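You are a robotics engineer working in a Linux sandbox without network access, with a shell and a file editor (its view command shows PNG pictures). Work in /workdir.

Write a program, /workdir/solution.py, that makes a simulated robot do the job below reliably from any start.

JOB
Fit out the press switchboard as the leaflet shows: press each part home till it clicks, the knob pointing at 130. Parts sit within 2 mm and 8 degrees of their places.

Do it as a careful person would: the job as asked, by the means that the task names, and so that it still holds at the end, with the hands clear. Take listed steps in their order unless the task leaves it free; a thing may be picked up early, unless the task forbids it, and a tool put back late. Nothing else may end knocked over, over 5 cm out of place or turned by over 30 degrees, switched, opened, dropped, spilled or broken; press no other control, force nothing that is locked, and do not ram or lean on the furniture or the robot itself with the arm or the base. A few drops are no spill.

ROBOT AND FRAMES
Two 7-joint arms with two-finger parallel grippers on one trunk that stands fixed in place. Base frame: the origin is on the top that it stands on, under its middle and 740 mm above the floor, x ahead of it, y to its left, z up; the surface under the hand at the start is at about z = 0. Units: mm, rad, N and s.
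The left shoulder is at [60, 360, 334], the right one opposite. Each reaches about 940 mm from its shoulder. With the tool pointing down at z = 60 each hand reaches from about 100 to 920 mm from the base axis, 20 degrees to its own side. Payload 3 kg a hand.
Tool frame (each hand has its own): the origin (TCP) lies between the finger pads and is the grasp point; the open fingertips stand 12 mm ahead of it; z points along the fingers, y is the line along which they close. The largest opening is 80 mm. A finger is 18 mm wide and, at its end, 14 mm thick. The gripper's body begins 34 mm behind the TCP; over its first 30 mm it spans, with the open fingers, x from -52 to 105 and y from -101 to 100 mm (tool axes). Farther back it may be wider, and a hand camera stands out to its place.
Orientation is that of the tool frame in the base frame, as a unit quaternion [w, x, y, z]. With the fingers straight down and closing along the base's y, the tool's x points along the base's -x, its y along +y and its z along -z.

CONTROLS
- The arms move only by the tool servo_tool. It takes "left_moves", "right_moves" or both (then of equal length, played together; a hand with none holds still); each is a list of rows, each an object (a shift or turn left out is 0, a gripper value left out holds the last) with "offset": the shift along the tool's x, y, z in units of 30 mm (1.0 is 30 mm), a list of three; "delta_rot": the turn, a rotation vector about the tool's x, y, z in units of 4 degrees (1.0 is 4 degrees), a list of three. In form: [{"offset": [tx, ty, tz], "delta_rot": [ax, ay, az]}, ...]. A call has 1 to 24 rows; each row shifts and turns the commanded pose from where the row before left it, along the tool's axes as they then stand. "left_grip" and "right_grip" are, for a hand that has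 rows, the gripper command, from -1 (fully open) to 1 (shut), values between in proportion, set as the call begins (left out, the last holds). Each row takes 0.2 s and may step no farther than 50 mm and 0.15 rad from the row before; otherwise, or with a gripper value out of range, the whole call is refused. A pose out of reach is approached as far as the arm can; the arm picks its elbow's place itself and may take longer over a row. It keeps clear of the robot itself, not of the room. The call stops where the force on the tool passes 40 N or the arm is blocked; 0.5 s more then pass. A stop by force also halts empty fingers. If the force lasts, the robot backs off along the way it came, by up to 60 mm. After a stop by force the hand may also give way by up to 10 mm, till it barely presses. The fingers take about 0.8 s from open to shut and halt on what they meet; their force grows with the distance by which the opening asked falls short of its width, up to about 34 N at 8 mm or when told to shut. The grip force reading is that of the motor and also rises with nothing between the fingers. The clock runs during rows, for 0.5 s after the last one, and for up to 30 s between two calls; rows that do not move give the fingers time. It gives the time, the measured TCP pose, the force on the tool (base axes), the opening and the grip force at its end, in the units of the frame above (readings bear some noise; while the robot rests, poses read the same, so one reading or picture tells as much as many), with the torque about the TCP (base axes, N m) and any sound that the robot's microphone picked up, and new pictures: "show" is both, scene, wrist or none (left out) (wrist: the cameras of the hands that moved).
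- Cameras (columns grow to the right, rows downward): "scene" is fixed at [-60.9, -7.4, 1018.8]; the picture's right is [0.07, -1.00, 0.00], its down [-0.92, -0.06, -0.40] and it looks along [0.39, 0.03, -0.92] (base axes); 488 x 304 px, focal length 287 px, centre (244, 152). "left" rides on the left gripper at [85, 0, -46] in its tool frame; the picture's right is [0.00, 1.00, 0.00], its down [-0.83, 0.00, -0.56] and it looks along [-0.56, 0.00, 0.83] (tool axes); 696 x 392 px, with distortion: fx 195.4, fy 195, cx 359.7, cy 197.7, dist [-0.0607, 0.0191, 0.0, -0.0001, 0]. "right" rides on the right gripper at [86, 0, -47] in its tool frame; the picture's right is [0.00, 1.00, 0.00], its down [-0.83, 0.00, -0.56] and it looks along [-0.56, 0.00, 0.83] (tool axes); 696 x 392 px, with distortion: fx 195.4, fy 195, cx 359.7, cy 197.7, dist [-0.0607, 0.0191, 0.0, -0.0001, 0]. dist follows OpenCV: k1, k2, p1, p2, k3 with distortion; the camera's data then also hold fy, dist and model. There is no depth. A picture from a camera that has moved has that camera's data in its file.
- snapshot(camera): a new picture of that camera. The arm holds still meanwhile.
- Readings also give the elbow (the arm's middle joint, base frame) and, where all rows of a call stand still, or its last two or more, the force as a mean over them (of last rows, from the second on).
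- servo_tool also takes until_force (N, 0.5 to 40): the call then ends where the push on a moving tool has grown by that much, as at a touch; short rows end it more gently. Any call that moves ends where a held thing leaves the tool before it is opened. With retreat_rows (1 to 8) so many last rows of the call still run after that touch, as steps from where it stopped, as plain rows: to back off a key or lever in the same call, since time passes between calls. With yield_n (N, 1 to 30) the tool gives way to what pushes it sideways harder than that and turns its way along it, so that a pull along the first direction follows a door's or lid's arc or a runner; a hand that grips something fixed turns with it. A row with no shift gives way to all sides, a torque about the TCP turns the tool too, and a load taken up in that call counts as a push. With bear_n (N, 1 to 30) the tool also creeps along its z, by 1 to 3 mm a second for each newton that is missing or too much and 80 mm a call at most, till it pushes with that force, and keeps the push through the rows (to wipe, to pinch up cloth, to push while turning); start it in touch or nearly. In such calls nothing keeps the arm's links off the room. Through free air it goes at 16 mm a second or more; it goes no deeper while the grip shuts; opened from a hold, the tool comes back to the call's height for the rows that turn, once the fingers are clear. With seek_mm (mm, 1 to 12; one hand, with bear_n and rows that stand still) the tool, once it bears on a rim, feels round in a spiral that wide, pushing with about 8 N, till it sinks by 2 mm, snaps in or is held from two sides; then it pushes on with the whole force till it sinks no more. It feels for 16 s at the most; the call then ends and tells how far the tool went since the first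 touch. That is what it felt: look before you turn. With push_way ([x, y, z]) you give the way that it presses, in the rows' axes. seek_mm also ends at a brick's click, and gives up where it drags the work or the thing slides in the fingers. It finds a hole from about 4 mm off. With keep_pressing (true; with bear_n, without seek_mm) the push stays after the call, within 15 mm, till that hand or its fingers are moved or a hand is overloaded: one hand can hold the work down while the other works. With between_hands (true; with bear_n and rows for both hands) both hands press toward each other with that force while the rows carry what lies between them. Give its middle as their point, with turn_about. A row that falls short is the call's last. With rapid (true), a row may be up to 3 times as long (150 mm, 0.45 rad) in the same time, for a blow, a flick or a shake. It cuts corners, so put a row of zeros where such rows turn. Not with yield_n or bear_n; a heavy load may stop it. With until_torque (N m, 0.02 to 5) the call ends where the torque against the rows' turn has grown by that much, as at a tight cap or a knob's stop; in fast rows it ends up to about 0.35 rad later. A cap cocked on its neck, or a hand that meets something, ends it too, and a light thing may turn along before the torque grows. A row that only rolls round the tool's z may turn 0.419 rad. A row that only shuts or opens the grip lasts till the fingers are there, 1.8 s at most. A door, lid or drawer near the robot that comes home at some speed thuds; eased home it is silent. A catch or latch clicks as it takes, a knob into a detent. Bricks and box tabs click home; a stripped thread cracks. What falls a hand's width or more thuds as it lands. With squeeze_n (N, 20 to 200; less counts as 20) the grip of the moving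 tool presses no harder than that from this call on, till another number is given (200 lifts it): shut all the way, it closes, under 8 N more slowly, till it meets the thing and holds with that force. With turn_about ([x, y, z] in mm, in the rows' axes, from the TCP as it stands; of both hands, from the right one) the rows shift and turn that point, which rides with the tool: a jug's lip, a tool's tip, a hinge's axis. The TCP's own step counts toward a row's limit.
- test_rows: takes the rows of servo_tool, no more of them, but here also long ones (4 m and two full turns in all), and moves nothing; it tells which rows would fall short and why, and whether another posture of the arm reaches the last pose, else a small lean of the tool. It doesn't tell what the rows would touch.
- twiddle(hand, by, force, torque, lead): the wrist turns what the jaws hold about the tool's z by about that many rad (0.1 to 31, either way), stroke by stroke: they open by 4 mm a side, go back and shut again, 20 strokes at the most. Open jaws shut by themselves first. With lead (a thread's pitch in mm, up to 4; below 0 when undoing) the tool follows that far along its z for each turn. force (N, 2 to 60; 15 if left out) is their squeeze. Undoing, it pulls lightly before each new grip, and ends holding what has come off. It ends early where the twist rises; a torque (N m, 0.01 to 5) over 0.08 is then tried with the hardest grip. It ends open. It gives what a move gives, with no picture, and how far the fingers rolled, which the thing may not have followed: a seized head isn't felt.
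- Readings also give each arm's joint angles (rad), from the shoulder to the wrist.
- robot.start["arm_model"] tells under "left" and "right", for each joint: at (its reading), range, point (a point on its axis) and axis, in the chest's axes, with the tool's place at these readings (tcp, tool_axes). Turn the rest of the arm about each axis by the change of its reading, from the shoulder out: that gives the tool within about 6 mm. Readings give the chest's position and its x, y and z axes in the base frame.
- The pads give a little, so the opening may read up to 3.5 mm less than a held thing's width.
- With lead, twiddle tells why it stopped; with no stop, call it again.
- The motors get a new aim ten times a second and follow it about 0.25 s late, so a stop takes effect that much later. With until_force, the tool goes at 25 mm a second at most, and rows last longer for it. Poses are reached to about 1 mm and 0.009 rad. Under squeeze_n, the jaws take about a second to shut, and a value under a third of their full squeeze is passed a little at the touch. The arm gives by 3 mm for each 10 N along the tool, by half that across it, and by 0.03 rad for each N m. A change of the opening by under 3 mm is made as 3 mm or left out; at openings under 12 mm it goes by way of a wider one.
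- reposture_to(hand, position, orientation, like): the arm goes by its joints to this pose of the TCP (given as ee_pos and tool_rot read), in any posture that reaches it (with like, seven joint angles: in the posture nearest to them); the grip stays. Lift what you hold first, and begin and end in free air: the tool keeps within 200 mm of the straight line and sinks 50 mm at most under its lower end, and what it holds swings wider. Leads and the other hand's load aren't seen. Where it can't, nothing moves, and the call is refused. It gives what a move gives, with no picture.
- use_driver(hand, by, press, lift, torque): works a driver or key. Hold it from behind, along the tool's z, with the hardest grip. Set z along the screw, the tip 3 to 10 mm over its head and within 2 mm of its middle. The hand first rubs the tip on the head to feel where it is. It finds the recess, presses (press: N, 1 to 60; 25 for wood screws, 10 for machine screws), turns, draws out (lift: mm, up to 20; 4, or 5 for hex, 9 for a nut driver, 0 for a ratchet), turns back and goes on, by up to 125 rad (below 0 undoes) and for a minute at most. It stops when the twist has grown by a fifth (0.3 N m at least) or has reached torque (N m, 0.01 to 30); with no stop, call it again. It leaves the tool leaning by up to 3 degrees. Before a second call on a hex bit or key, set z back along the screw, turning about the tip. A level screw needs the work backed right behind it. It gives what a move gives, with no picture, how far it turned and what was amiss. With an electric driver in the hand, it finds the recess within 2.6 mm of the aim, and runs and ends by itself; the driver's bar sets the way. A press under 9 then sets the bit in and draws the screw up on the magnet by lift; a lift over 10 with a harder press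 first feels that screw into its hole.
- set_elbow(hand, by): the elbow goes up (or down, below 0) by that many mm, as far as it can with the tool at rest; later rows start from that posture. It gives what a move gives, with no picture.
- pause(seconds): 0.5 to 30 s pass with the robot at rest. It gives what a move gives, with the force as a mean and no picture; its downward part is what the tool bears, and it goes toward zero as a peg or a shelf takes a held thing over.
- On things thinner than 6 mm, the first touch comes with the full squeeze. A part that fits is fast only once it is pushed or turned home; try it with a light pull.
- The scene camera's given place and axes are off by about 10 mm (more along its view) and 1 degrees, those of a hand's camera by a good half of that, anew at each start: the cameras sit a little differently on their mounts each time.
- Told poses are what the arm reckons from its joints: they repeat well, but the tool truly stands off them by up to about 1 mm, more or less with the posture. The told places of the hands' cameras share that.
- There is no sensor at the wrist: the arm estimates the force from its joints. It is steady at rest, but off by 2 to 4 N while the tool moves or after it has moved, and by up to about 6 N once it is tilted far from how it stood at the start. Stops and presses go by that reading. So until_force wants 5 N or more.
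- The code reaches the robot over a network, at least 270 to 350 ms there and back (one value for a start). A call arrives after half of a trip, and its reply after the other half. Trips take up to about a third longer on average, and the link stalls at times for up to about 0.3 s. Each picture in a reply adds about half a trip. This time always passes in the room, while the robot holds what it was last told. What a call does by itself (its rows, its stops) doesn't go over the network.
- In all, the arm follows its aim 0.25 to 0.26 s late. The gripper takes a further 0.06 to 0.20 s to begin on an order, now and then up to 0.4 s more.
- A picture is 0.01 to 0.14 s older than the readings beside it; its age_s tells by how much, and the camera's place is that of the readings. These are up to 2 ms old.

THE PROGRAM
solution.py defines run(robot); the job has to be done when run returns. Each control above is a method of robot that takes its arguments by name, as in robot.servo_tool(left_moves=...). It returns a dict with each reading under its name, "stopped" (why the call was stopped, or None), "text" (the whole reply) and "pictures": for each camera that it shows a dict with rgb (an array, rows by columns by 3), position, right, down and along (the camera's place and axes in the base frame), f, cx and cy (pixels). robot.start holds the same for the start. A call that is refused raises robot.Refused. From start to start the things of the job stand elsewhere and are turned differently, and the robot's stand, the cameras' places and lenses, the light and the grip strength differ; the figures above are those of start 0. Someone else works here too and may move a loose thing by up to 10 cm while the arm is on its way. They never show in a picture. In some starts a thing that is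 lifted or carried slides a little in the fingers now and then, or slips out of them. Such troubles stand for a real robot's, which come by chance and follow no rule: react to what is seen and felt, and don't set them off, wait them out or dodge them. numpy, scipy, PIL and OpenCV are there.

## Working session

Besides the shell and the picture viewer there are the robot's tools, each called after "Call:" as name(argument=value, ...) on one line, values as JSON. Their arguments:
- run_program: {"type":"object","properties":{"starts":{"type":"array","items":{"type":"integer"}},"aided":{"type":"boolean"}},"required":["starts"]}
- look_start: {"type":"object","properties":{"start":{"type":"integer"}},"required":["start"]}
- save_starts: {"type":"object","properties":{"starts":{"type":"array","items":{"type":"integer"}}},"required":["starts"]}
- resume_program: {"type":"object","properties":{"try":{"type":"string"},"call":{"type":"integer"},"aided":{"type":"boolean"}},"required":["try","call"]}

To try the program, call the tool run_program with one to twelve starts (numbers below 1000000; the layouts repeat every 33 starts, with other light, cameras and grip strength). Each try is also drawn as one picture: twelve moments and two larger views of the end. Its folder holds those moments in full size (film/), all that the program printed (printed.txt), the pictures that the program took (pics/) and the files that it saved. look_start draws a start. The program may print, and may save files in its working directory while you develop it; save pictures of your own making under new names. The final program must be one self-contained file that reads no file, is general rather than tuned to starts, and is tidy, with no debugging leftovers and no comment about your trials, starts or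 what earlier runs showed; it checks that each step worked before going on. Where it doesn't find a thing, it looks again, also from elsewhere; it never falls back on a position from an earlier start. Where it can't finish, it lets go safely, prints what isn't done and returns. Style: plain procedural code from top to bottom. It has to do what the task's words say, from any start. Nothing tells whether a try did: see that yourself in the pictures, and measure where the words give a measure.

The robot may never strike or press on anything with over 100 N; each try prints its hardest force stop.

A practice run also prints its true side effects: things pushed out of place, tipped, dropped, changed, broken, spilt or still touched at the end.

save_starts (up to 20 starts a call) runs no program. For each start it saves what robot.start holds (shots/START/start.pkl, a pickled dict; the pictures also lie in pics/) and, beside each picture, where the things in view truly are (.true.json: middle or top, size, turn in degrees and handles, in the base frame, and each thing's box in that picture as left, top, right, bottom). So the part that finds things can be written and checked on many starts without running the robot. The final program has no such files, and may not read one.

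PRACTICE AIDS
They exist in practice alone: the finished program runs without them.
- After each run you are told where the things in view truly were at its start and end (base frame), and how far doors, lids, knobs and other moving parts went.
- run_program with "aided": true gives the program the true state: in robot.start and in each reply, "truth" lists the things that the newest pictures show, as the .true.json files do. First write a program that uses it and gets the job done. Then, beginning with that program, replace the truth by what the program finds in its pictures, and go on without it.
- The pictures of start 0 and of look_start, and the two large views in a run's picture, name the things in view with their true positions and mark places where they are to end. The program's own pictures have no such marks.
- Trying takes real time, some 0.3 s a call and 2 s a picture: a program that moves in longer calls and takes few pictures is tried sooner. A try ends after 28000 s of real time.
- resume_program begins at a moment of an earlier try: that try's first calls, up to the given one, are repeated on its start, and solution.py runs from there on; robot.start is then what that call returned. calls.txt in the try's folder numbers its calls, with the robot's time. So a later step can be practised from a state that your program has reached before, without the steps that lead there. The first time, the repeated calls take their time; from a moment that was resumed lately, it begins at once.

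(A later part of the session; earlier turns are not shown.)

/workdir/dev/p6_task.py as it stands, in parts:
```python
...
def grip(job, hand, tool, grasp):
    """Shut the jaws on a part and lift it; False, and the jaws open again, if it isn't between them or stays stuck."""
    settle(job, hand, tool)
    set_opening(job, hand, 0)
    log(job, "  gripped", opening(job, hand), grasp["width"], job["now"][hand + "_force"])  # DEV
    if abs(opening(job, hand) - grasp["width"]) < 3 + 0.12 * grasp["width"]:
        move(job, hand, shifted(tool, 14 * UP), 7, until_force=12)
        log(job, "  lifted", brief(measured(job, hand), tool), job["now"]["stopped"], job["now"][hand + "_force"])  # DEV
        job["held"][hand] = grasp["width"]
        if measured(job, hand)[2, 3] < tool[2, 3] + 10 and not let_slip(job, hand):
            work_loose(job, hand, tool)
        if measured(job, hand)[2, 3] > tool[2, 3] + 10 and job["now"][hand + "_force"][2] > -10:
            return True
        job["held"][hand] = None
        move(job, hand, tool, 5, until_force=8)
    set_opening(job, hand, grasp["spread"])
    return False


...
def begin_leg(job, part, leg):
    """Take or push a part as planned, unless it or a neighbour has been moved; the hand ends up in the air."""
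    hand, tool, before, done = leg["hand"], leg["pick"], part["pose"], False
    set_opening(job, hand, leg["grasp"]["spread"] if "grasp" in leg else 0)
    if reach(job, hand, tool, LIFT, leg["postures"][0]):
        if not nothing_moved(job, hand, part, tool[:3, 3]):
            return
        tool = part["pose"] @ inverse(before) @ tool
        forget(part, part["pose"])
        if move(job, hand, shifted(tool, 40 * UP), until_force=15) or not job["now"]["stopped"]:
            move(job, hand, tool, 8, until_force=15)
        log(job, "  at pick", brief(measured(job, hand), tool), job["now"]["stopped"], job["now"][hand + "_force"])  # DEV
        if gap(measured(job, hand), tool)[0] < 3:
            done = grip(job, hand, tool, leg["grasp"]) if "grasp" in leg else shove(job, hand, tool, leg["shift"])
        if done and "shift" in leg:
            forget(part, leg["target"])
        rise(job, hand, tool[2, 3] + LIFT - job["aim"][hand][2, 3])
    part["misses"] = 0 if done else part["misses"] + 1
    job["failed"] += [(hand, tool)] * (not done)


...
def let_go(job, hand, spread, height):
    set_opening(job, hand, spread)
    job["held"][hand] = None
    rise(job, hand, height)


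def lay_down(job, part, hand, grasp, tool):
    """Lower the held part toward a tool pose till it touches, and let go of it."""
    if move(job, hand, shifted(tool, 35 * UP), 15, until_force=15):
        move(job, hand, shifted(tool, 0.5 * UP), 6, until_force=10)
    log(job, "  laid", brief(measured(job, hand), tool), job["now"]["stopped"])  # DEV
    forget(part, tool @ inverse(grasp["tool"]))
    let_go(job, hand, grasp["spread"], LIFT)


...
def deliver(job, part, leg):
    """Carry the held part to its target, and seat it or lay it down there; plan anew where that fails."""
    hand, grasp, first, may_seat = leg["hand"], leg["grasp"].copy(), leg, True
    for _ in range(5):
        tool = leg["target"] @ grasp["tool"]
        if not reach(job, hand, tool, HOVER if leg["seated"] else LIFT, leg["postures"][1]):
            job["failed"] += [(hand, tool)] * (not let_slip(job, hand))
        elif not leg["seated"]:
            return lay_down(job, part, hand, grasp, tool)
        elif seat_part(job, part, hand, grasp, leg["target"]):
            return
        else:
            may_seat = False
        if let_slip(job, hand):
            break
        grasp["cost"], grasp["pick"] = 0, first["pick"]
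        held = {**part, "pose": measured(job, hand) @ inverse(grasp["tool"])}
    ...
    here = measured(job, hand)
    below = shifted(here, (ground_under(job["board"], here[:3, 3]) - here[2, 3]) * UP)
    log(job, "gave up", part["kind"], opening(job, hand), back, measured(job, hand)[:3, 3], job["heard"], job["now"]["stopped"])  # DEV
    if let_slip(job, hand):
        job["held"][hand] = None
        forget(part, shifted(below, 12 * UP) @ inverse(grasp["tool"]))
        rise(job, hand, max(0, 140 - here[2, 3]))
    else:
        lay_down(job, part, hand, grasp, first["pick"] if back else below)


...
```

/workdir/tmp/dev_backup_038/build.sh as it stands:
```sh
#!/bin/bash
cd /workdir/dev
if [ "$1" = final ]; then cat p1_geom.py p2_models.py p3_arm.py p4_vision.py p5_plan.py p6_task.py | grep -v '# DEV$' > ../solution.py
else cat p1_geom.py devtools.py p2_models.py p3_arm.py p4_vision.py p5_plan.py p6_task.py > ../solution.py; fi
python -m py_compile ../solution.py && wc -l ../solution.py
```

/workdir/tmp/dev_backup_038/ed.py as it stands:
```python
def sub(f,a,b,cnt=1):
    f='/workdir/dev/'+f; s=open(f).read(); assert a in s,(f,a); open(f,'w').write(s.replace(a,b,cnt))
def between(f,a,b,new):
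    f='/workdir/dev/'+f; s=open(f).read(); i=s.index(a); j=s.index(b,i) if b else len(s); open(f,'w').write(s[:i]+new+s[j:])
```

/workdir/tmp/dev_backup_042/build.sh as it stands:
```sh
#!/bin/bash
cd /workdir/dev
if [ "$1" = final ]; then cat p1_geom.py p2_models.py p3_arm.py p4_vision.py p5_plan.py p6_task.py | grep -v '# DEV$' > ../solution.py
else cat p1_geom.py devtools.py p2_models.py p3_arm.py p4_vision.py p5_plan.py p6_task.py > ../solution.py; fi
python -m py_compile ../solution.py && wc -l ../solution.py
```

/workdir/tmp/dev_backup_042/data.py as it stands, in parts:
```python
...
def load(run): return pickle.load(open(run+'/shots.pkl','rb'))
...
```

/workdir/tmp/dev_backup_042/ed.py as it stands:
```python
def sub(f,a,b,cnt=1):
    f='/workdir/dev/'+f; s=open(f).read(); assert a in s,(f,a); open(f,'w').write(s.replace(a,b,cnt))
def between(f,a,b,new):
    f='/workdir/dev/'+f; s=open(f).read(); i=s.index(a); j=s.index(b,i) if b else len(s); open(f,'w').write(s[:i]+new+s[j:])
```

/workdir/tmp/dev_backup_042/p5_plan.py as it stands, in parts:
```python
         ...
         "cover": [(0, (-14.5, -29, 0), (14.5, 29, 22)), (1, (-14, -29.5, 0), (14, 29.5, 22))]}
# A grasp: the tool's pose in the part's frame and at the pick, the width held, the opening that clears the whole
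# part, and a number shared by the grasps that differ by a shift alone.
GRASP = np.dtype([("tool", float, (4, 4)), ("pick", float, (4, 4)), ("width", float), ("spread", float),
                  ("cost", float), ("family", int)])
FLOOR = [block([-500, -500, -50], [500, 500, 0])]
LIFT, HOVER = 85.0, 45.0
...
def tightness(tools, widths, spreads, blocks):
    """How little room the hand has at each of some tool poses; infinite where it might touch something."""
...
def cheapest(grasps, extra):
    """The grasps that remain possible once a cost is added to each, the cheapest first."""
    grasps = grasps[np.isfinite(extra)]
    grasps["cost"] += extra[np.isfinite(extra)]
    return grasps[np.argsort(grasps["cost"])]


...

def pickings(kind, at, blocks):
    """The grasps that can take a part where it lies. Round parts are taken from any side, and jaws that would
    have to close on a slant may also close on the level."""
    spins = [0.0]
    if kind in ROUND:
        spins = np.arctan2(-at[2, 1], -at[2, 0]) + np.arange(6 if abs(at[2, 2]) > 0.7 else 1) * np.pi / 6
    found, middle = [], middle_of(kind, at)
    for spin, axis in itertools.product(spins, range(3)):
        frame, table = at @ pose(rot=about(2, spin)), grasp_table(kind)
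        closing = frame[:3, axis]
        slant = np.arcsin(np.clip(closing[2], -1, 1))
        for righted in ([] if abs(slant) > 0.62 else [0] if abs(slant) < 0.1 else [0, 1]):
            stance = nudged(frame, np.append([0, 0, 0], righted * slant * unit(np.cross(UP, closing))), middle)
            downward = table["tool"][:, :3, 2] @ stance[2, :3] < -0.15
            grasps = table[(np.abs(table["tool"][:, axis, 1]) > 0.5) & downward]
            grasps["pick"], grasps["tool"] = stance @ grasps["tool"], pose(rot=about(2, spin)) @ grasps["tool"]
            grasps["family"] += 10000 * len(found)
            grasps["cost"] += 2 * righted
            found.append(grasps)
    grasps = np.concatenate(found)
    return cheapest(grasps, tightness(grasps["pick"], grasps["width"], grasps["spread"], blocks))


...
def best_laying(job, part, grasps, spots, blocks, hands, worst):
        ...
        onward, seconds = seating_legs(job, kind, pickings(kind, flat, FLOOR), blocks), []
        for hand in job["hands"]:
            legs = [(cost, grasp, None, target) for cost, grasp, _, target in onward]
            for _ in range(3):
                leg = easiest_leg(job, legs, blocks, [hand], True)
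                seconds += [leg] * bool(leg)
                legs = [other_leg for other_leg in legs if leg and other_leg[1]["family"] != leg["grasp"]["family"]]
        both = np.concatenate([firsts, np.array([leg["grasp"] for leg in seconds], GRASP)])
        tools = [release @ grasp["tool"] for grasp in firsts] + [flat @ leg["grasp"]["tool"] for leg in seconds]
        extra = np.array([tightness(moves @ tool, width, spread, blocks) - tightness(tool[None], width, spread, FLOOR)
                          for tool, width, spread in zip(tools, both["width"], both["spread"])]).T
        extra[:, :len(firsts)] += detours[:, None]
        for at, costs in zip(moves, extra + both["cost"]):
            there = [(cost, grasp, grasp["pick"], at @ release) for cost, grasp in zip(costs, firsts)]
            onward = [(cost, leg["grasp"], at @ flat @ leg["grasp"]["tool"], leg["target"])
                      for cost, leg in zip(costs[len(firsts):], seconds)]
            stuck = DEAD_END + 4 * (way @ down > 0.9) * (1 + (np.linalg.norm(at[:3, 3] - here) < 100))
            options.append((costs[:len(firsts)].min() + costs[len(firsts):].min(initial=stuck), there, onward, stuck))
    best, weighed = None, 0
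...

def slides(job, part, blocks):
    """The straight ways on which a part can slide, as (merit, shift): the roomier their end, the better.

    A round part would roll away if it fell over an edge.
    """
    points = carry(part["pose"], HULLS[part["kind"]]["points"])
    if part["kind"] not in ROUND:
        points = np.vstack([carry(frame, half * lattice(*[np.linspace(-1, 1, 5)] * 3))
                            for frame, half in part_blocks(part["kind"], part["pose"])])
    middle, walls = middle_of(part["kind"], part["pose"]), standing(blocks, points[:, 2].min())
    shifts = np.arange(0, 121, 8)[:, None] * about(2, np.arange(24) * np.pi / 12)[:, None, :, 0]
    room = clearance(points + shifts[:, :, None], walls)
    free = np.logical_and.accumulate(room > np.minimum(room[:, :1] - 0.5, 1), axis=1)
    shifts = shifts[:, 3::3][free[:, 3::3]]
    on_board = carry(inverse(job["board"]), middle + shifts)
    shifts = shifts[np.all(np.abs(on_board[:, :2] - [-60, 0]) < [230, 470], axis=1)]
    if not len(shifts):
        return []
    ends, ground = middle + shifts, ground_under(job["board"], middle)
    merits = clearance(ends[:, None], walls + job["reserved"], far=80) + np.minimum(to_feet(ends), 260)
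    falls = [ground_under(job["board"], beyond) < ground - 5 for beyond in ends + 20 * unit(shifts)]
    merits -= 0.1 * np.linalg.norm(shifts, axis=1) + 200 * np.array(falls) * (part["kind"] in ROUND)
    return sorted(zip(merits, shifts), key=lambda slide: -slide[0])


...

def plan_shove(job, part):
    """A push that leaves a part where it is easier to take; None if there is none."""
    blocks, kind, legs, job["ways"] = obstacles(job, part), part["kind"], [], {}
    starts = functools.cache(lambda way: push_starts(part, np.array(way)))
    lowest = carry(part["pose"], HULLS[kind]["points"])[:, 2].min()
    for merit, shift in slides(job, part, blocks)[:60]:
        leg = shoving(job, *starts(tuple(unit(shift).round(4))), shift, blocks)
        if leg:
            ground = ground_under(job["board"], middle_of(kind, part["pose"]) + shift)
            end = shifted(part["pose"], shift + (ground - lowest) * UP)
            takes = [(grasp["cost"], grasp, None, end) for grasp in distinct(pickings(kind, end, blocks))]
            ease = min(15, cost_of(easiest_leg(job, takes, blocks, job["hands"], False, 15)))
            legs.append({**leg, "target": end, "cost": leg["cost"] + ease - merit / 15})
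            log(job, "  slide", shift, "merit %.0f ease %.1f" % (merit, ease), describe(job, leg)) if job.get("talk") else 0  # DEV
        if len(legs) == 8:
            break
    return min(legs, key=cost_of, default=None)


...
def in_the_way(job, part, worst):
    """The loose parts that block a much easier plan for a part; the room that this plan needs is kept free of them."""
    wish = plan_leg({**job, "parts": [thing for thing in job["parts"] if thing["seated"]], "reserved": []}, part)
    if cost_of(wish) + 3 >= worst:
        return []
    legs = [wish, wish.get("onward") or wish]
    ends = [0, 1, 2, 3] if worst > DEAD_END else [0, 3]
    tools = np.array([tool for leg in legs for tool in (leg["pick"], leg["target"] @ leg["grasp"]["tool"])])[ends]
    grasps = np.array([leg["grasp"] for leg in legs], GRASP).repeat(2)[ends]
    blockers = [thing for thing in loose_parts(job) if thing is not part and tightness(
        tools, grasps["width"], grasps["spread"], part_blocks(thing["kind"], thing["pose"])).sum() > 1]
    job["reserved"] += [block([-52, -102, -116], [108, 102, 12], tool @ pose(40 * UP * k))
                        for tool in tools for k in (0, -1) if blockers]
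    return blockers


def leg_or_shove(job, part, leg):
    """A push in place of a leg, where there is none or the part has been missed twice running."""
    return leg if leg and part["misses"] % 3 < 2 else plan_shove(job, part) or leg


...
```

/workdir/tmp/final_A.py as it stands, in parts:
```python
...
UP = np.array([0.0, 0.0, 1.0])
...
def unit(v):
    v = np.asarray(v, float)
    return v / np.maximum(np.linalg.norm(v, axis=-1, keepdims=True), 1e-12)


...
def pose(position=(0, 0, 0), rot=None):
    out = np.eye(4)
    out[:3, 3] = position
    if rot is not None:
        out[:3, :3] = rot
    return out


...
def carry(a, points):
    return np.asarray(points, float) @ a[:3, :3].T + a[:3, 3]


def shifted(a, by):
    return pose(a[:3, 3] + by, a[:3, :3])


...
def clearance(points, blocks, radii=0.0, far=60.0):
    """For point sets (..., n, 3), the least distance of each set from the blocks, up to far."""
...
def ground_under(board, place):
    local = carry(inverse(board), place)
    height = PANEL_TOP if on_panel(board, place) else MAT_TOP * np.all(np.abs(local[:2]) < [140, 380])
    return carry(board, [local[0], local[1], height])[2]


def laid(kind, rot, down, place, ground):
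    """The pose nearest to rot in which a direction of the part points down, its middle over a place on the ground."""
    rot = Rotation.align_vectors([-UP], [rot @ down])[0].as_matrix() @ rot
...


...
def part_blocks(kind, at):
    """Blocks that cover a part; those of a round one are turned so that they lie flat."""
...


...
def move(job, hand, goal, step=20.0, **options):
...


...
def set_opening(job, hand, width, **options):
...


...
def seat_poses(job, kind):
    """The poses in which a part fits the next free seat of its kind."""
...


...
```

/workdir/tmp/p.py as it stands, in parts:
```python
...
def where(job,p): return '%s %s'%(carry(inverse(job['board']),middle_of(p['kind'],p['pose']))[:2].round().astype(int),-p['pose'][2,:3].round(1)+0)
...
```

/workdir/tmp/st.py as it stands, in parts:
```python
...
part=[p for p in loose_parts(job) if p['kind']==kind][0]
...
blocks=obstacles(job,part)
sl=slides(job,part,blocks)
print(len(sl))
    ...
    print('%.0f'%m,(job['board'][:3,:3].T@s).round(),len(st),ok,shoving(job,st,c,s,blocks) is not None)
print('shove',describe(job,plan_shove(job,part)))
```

View /workdir/tmp/a.png

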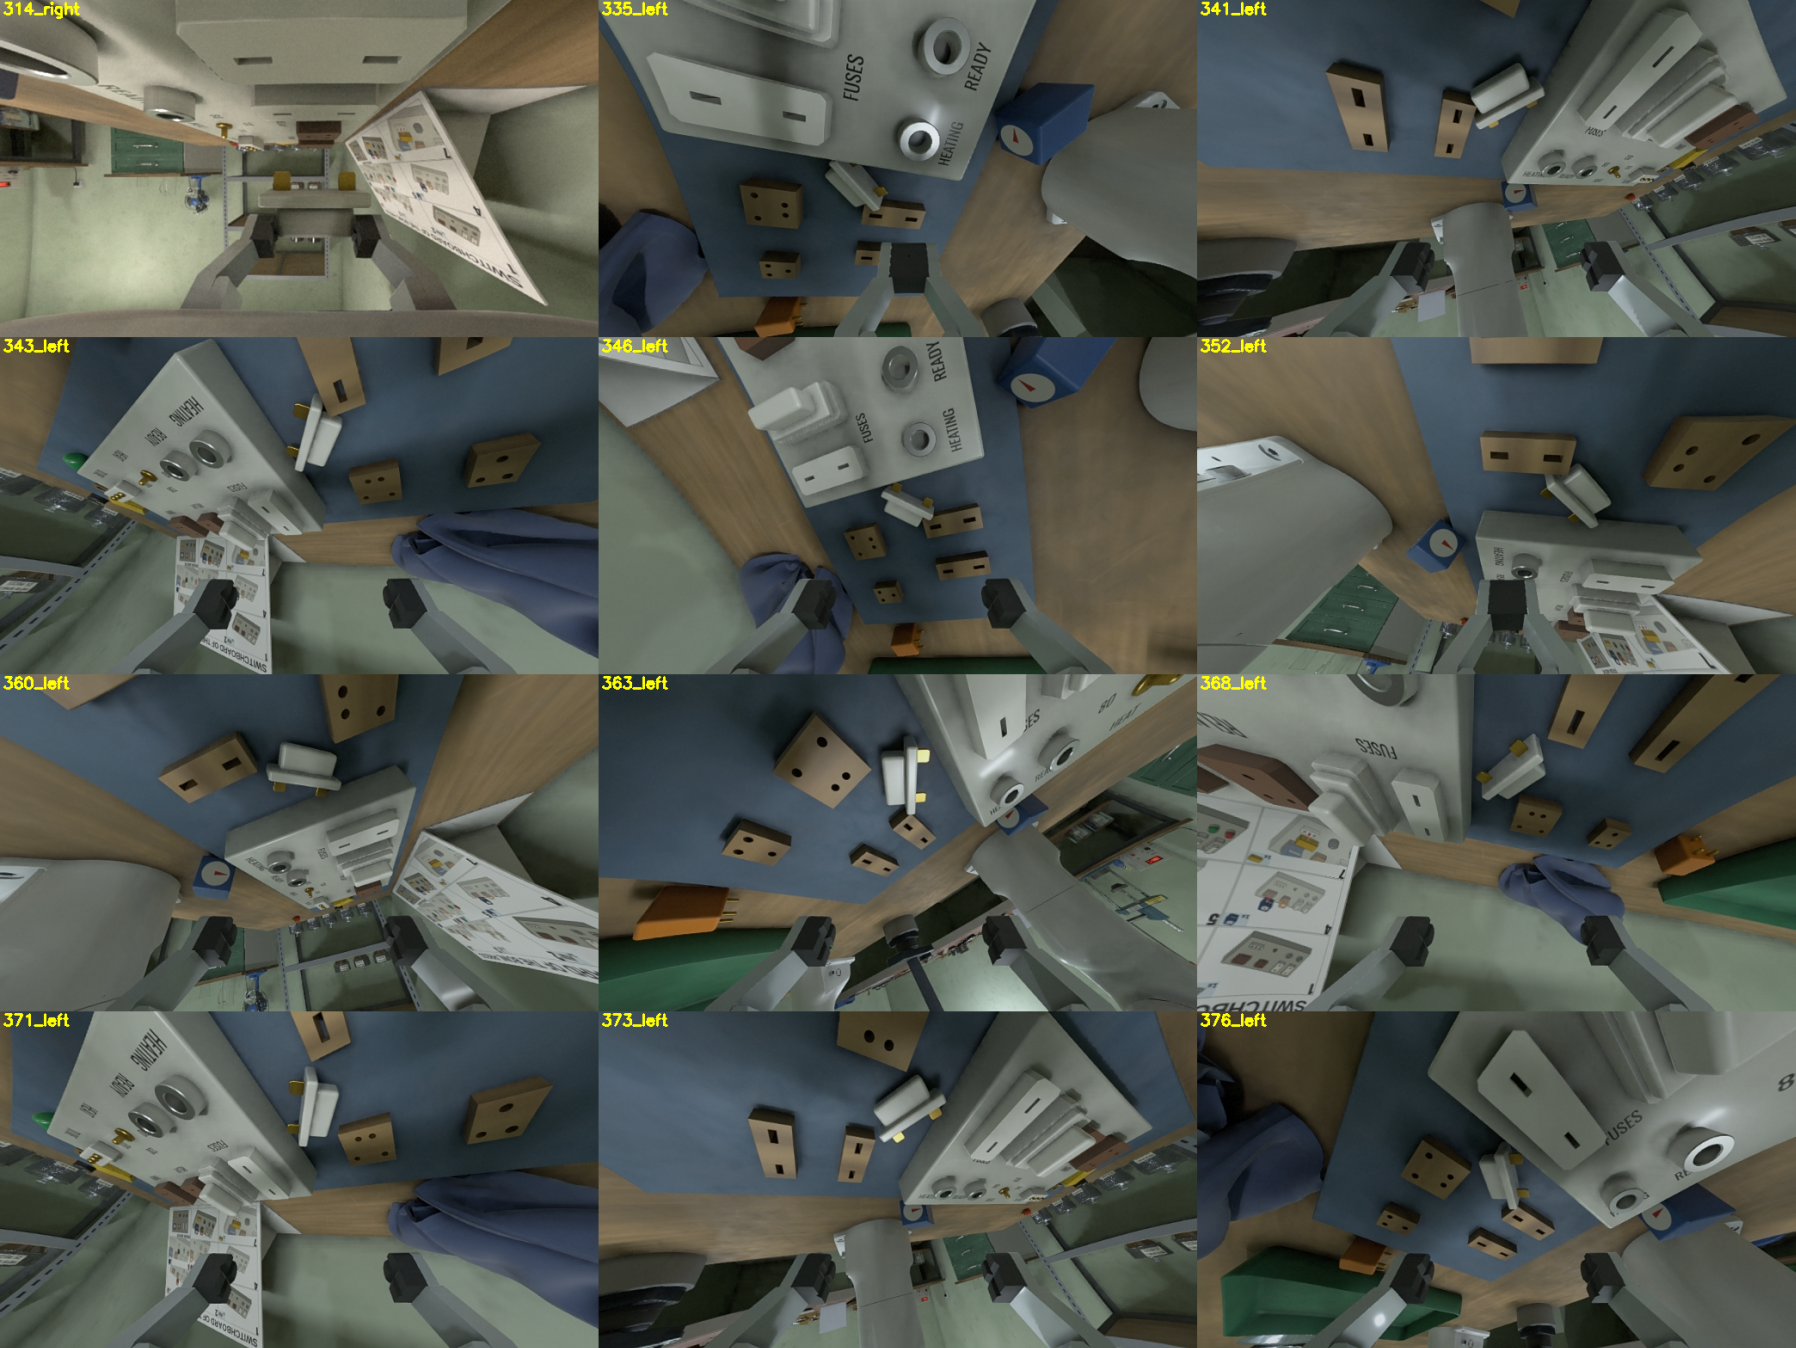

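```bash
cd /workdir; export OMP_NUM_THREADS=1 OPENBLAS_NUM_THREADS=1; 
cat > tmp/s307.py <<'E'
import sys,copy; sys.path.insert(0,'/workdir/dev')
from lib import *
ST=pickle.load(open('/workdir/tmp/states.pkl','rb'))
job=copy.deepcopy(ST[10]); job['reserved']=[]
f=[p for p in job['parts'] if p['kind']=='fuse']
f[0]['pose'],f[0]['seated']=seat_poses(job,'fuse')[0],True; job['to do'].pop(0)
x=np.array([np.cos(np.radians(-36)),np.sin(np.radians(-36)),0]); z=np.cross(UP,x)
p=carry(job['board'],[10,174,0])
rot=np.column_stack([x,np.cross(z,x),z])
way=unit([0,-0.961*np.sign(rot[2,1]),0.276])
f[1]['pose']=laid('fuse',rot,way,p,ground_under(job['board'],p))
r=[p for p in job['parts'] if p['kind']=='relay'][0]; r['pose']=shifted(r['pose'],[-13,32,-9])
pickle.dump(job,open('tmp/stuck_307.pkl','wb'))
E
python tmp/s307.py; python tmp/st.py 307 30
```

```text
fuse [ 365.39 -470.59    0.61] [-0.03  0.12 -0.01]
fuse [  9.95 173.99  23.4 ] [ 375.42 -296.6    23.91] down [0.   0.96 0.28] z [ 0.57  0.78 -0.27]
relay [ 65.34 411.23  18.01] [430.84 -59.37  18.3 ] down [0. 1. 0.] z [0.97 0.25 0.  ]
timer [-163.52   75.42   27.24] [ 201.94 -395.13   28.16] down [-0.12  0.98 -0.15] z [0.68 0.72 0.15]
red lamp [-220.49 -394.76   10.82] [ 144.85 -865.31   12.08] down [0.9  0.42 0.07] z [ 0.73 -0.68 -0.07]
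green lamp [-103.01 -188.32   22.87] [ 262.39 -658.88   23.78] down [ 0.94 -0.33  0.07] z [-0.6   0.8  -0.07]
knob [ -51.81 -410.11   10.34] [ 313.53 -880.69   11.26] down [-0.  0. -1.] z [-0. -0.  1.]
cover [ -18.02 -263.1    23.11] [ 347.37 -733.67   23.88] down [ 0. -0. -1.] z [-0. -0.  1.]
0 0
20 0
45 0
leg none
0
shove none
```

```bash
cd /workdir; export OMP_NUM_THREADS=1 OPENBLAS_NUM_THREADS=1; 
cat > /tmp/e1.py <<'E'
from ed import *
sub('p5_plan.py','''# A grasp: the tool's pose in the part's frame and at the pick, the width held, the opening that clears the whole
# part, and a number shared by the grasps that differ by a shift alone.
GRASP = np.dtype([("tool", float, (4, 4)), ("pick", float, (4, 4)), ("width", float), ("spread", float),
                  ("cost", float), ("family", int)])''','''# A grasp: the tool's pose in the part's frame and at the pick, the width held, the opening that clears the whole
# part, the opening at the pick, and a number shared by the grasps that differ by a shift alone.
GRASP = np.dtype([("tool", float, (4, 4)), ("pick", float, (4, 4)), ("width", float), ("spread", float),
                  ("gape", float), ("cost", float), ("family", int)])''')
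sub('p5_plan.py','''def pickings(kind, at, blocks):''','''def with_room(grasps, own, blocks):
    """The grasps that have room at the pick; where it is short, the jaws open less if they then still pass the part."""
    costs = tightness(grasps["pick"], grasps["width"], grasps["spread"], blocks)
    narrow = ~np.isfinite(costs)
    gapes = grasps["gape"] = np.where(narrow, grasps["width"] + 8, grasps["spread"])
    costs[narrow] = 3 + tightness(grasps["pick"][narrow], grasps["width"][narrow], gapes[narrow], blocks)
    for height in range(0, 33, 4):
        narrow &= np.isfinite(costs)
        costs[narrow] += tightness(pose(height * UP) @ grasps["pick"][narrow], gapes[narrow], gapes[narrow], own) / 9
    return cheapest(grasps, costs)


def pickings(kind, at, blocks):''')
sub('p5_plan.py','''    grasps = np.concatenate(found)
    return cheapest(grasps, tightness(grasps["pick"], grasps["width"], grasps["spread"], blocks))
''','''    return with_room(np.concatenate(found), part_blocks(kind, at), blocks)
''')
sub('p5_plan.py','''        tools = [release @ grasp["tool"] for grasp in firsts] + [flat @ leg["grasp"]["tool"] for leg in seconds]
''','''        both["gape"][:len(firsts)] = firsts["spread"]
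        tools = [release @ grasp["tool"] for grasp in firsts] + [flat @ leg["grasp"]["tool"] for leg in seconds]
''')
sub('p5_plan.py','''        extra = np.array([tightness(moves @ tool, width, spread, blocks) - tightness(tool[None], width, spread, FLOOR)
                          for tool, width, spread in zip(tools, both["width"], both["spread"])]).T''','''        extra = np.array([tightness(moves @ tool, width, gape, blocks) - tightness(tool[None], width, gape, FLOOR)
                          for tool, width, gape in zip(tools, both["width"], both["gape"])]).T''')
sub('p5_plan.py','''        tools, grasps["width"], grasps["spread"], part_blocks(thing''','''        tools, grasps["width"], grasps["gape"], part_blocks(thing''')
sub('p5_plan.py','''def slides(job, part, blocks):
    """The straight ways on which a part can slide, as (merit, shift): the roomier their end, the better.

    A round part would roll away if it fell over an edge.
    """''','''def slides(job, part, blocks, size):
    """The straight ways on which a part can slide, as (merit, shift): the roomier their end, the better.

    At a size below 1, it is trusted to turn or give way where it brushes something. A round part would roll away
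    if it fell over an edge.
    """''')
sub('p5_plan.py','''    room = clearance(points + shifts[:, :, None], walls)
''','''    room = clearance(middle + (points - middle) * [size, size, 1] + shifts[:, :, None], walls)
''')
sub('p5_plan.py','''def plan_shove(job, part):''','''def plan_shove(job, part, size):''')
sub('p5_plan.py','''slides(job, part, blocks)[:60]''','''slides(job, part, blocks, size)[:60]''')
sub('p5_plan.py','''    return leg if leg and part["misses"] % 3 < 2 else plan_shove(job, part) or leg
''','''    if leg and part["misses"] % 3 < 2:
        return leg
    return plan_shove(job, part, 1) or leg or plan_shove(job, part, 0.7) or plan_shove(job, part, 0.4)
''')
sub('p6_task.py','''        move(job, hand, tool, 5, until_force=8)
    set_opening(job, hand, grasp["spread"])''','''        move(job, hand, tool, 5, until_force=8)
    set_opening(job, hand, grasp["gape"])''')
sub('p6_task.py','''leg["grasp"]["spread"] if "grasp" in leg else 0)''','''leg["grasp"]["gape"] if "grasp" in leg else 0)''')
sub('p6_task.py','''def lay_down(job, part, hand, grasp, tool):
    """Lower the held part toward a tool pose till it touches, and let go of it."""''','''def lay_down(job, part, hand, grasp, tool, spread):
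    """Lower the held part toward a tool pose till it touches, and open the jaws so wide."""''')
sub('p6_task.py','''    let_go(job, hand, grasp["spread"], LIFT)
''','''    let_go(job, hand, spread, LIFT)
''')
sub('p6_task.py','''return lay_down(job, part, hand, grasp, tool)''','''return lay_down(job, part, hand, grasp, tool, grasp["spread"])''')
sub('p6_task.py','''lay_down(job, part, hand, grasp, first["pick"] if back else below)''','''lay_down(job, part, hand, grasp, first["pick"] if back else below, grasp["gape"])''')
E
cd dev; PYTHONPATH=. python /tmp/e1.py; cd ..; grep -n "def describe" -A14 dev/devtools.py | cut -c1-220
sed -i 's/slides(job,part,blocks)/slides(job,part,blocks,float(sys.argv[3]) if len(sys.argv)>3 else 1)/; s/plan_shove(job,part)/plan_shove(job,part,float(sys.argv[3]) if len(sys.argv)>3 else 1)/' tmp/st.py; time python tmp/st.py 307 6 0.7 | tail -12
```

```text
13:def describe(job, w):  # DEV
14-    f = lambda t: '%s%.0f' % ('c' if t[2, 0] < 0 else 'b', np.degrees(np.arccos(-t[2, 2]))) if t is not None else '-'  # DEV
15-    if not w: return "none"  # DEV
16-    if "shift" in w: return "%s pushing %s cost %.1f %s z %.0f" % (w["hand"], w["shift"], w["cost"], f(w["pick"]), w["pick"][2, 3])  # DEV
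17-    b = w['target'] @ w['grasp']['tool']  # DEV
18-    s = '%s w%.0f cost %.1f %s>%s az%.0f' % (w['hand'], w['grasp']['width'], w['cost'], f(w['pick']), f(b), np.degrees(np.arctan2(-b[1, 2], -b[0, 2])))  # DEV
19-    return s + (' lay %s %s THEN %s' % (carry(inverse(job['board']), w['target'][:3, 3]).round(), -w['target'][2, :3], describe(job, w['onward'])) if 'onward' in w else '')  # DEV
0 139
20 139
45 139
leg right w44 cost 9.0 c26>b80 az90
16
286 [-0. 24.  0.] 1341 6 True
284 [-6. 23. -0.] 1415 0 False
284 [-0. 72.  0.] 1341 6 True
284 [-23.  -6.  -0.] 1300 256 True
283 [-0. 96.  0.] 1341 6 True
283 [-0. 48.  0.] 1341 6 True
shove left pushing [  0. 120.   0.] cost -12.6 c11 z 44
real	0m12.686s
user	0m11.966s
sys	0m0.651s
```

```bash
cd /workdir; export OMP_NUM_THREADS=1 OPENBLAS_NUM_THREADS=1; 
(timeout 570 python tmp/simplan.py "range(0,33,2)" > tmp/sr0.txt 2>&1 & timeout 570 python tmp/simplan.py "range(1,33,2)" > tmp/sr1.txt 2>&1; wait); sort -n tmp/sr0.txt tmp/sr1.txt | cut -c1-120
```

```text
0_None ok 12 82s F7 (R6) (T2) (F8) F5 R5 T1 (Rl9) Rl4 Gl4 K4 C2
1_None ok 12 46s (F8) F4 (F8) F4 R4 (T5) T2 Rl6 (Gl8) Gl5 K3 C1
2_None ok 8 9s F5 F6 R3 T7 Rl5 Gl6 K2 C1
3_None ok 12 45s (T3) (F7) F5 (F9) F4 (R8) R2 T2 Rl6 Gl5 K2 C1
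4_None ok 13 72s (R7) (T5) (F8) F4 (F8) F4 R3 T1 (Rl8) Rl5 Gl5 K3 C1
5_None ok 13 53s (F6) F4 (F7) F4 (R4) R2 (T4) T2 Rl3 (Gl9) Gl6 K6 C2
6_None ok 16 84s (F11) F7 (R7) (T5) (F9) F4 R2 T2 (Rl6) Rl4 (Gl7) Gl5 (K17) (K7) K1 C2
7_None ok 11 34s F7 (T2) (F7) F4 R6 T0 Rl5 Gl6 K2 (C2) C1
8_None ok 10 16s F3 (F12) F4 R5 T6 (Rl7) Rl4 Gl6 K4 C3
9_None ok 13 62s (F11) F7 (R5) (T5) (F8) F5 R2 T1 (Rl8) Rl4 Gl5 K5 C1
10_None ok 12 45s F1 (F11) F5 (R3) R2 (T8) T0 Rl4 (Gl7) Gl6 K4 C2
11_None ok 12 49s F10 (F15) F6 (R10) R2 T4 (Gl7) (Rl11) Rl5 Gl5 K4 C1
12_None ok 13 50s (T4) F5 (F11) F4 (R5) R2 T0 Rl6 (Gl6) Gl5 K5 (C2) C1
13_None ok 12 42s (F10) F6 (F11) F7 (R5) R2 T6 (Rl7) Rl4 Gl5 K3 C1
14_None ok 11 26s (F6) F4 (F9) F4 R5 T5 (Rl7) Rl5 Gl6 K3 C1
15_None ok 12 34s (F7) F4 (F10) F4 R5 (T11) T1 Rl4 (Gl8) Gl5 K6 C3
16_None ok 12 29s F5 (F8) F4 (R8) R2 T4 Rl5 Gl5 (K6) K2 (C2) C1
17_None ok 12 44s (F10) F6 (F12) F6 (R9) R3 T4 (Rl9) Rl4 Gl5 K4 C1
18_None ok 13 43s (F9) F6 (F11) F6 (R5) R3 (T4) T2 Rl5 Gl4 K3 (C1) C1
19_None ok 11 28s (F11) F6 (F15) F5 R6 T2 (Rl8) Rl5 Gl6 K3 C1
20_None ok 11 26s (F9) F5 (F9) F5 R2 (T5) T2 Rl3 Gl6 K2 C1
21_None ok 14 55s (F7) F5 (F7) F5 (R5) R2 T2 (Rl7) Rl4 (Gl7) Gl5 (K11) K7 C4
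22_None ok 15 46s (F5) F4 (F5) F4 (R3) R2 (T11) T2 (Rl8) Rl4 (Gl8) Gl5 (K7) K2 C1
23_None ok 15 33s (F6) F5 (F7) F4 (R3) R2 (T5) T2 (Rl7) Rl4 (Gl9) Gl5 K3 (C4) C1
25_None ok 12 38s (F8) F4 (F14) F4 R4 (T10) T3 Rl8 (Gl13) Gl5 K3 C1
```

```bash
cd /workdir; cat > /tmp/e1.py <<'E'
from ed import *
sub('devtools.py',"s = '%s w%.0f cost","s = 'NARROW ' * bool(w['grasp']['gape'] < w['grasp']['spread']) + '%s w%.0f cost")
E
cd dev; PYTHONPATH=. python /tmp/e1.py; cd ..; dev/build.sh
```

```text
2211 ../solution.py
```

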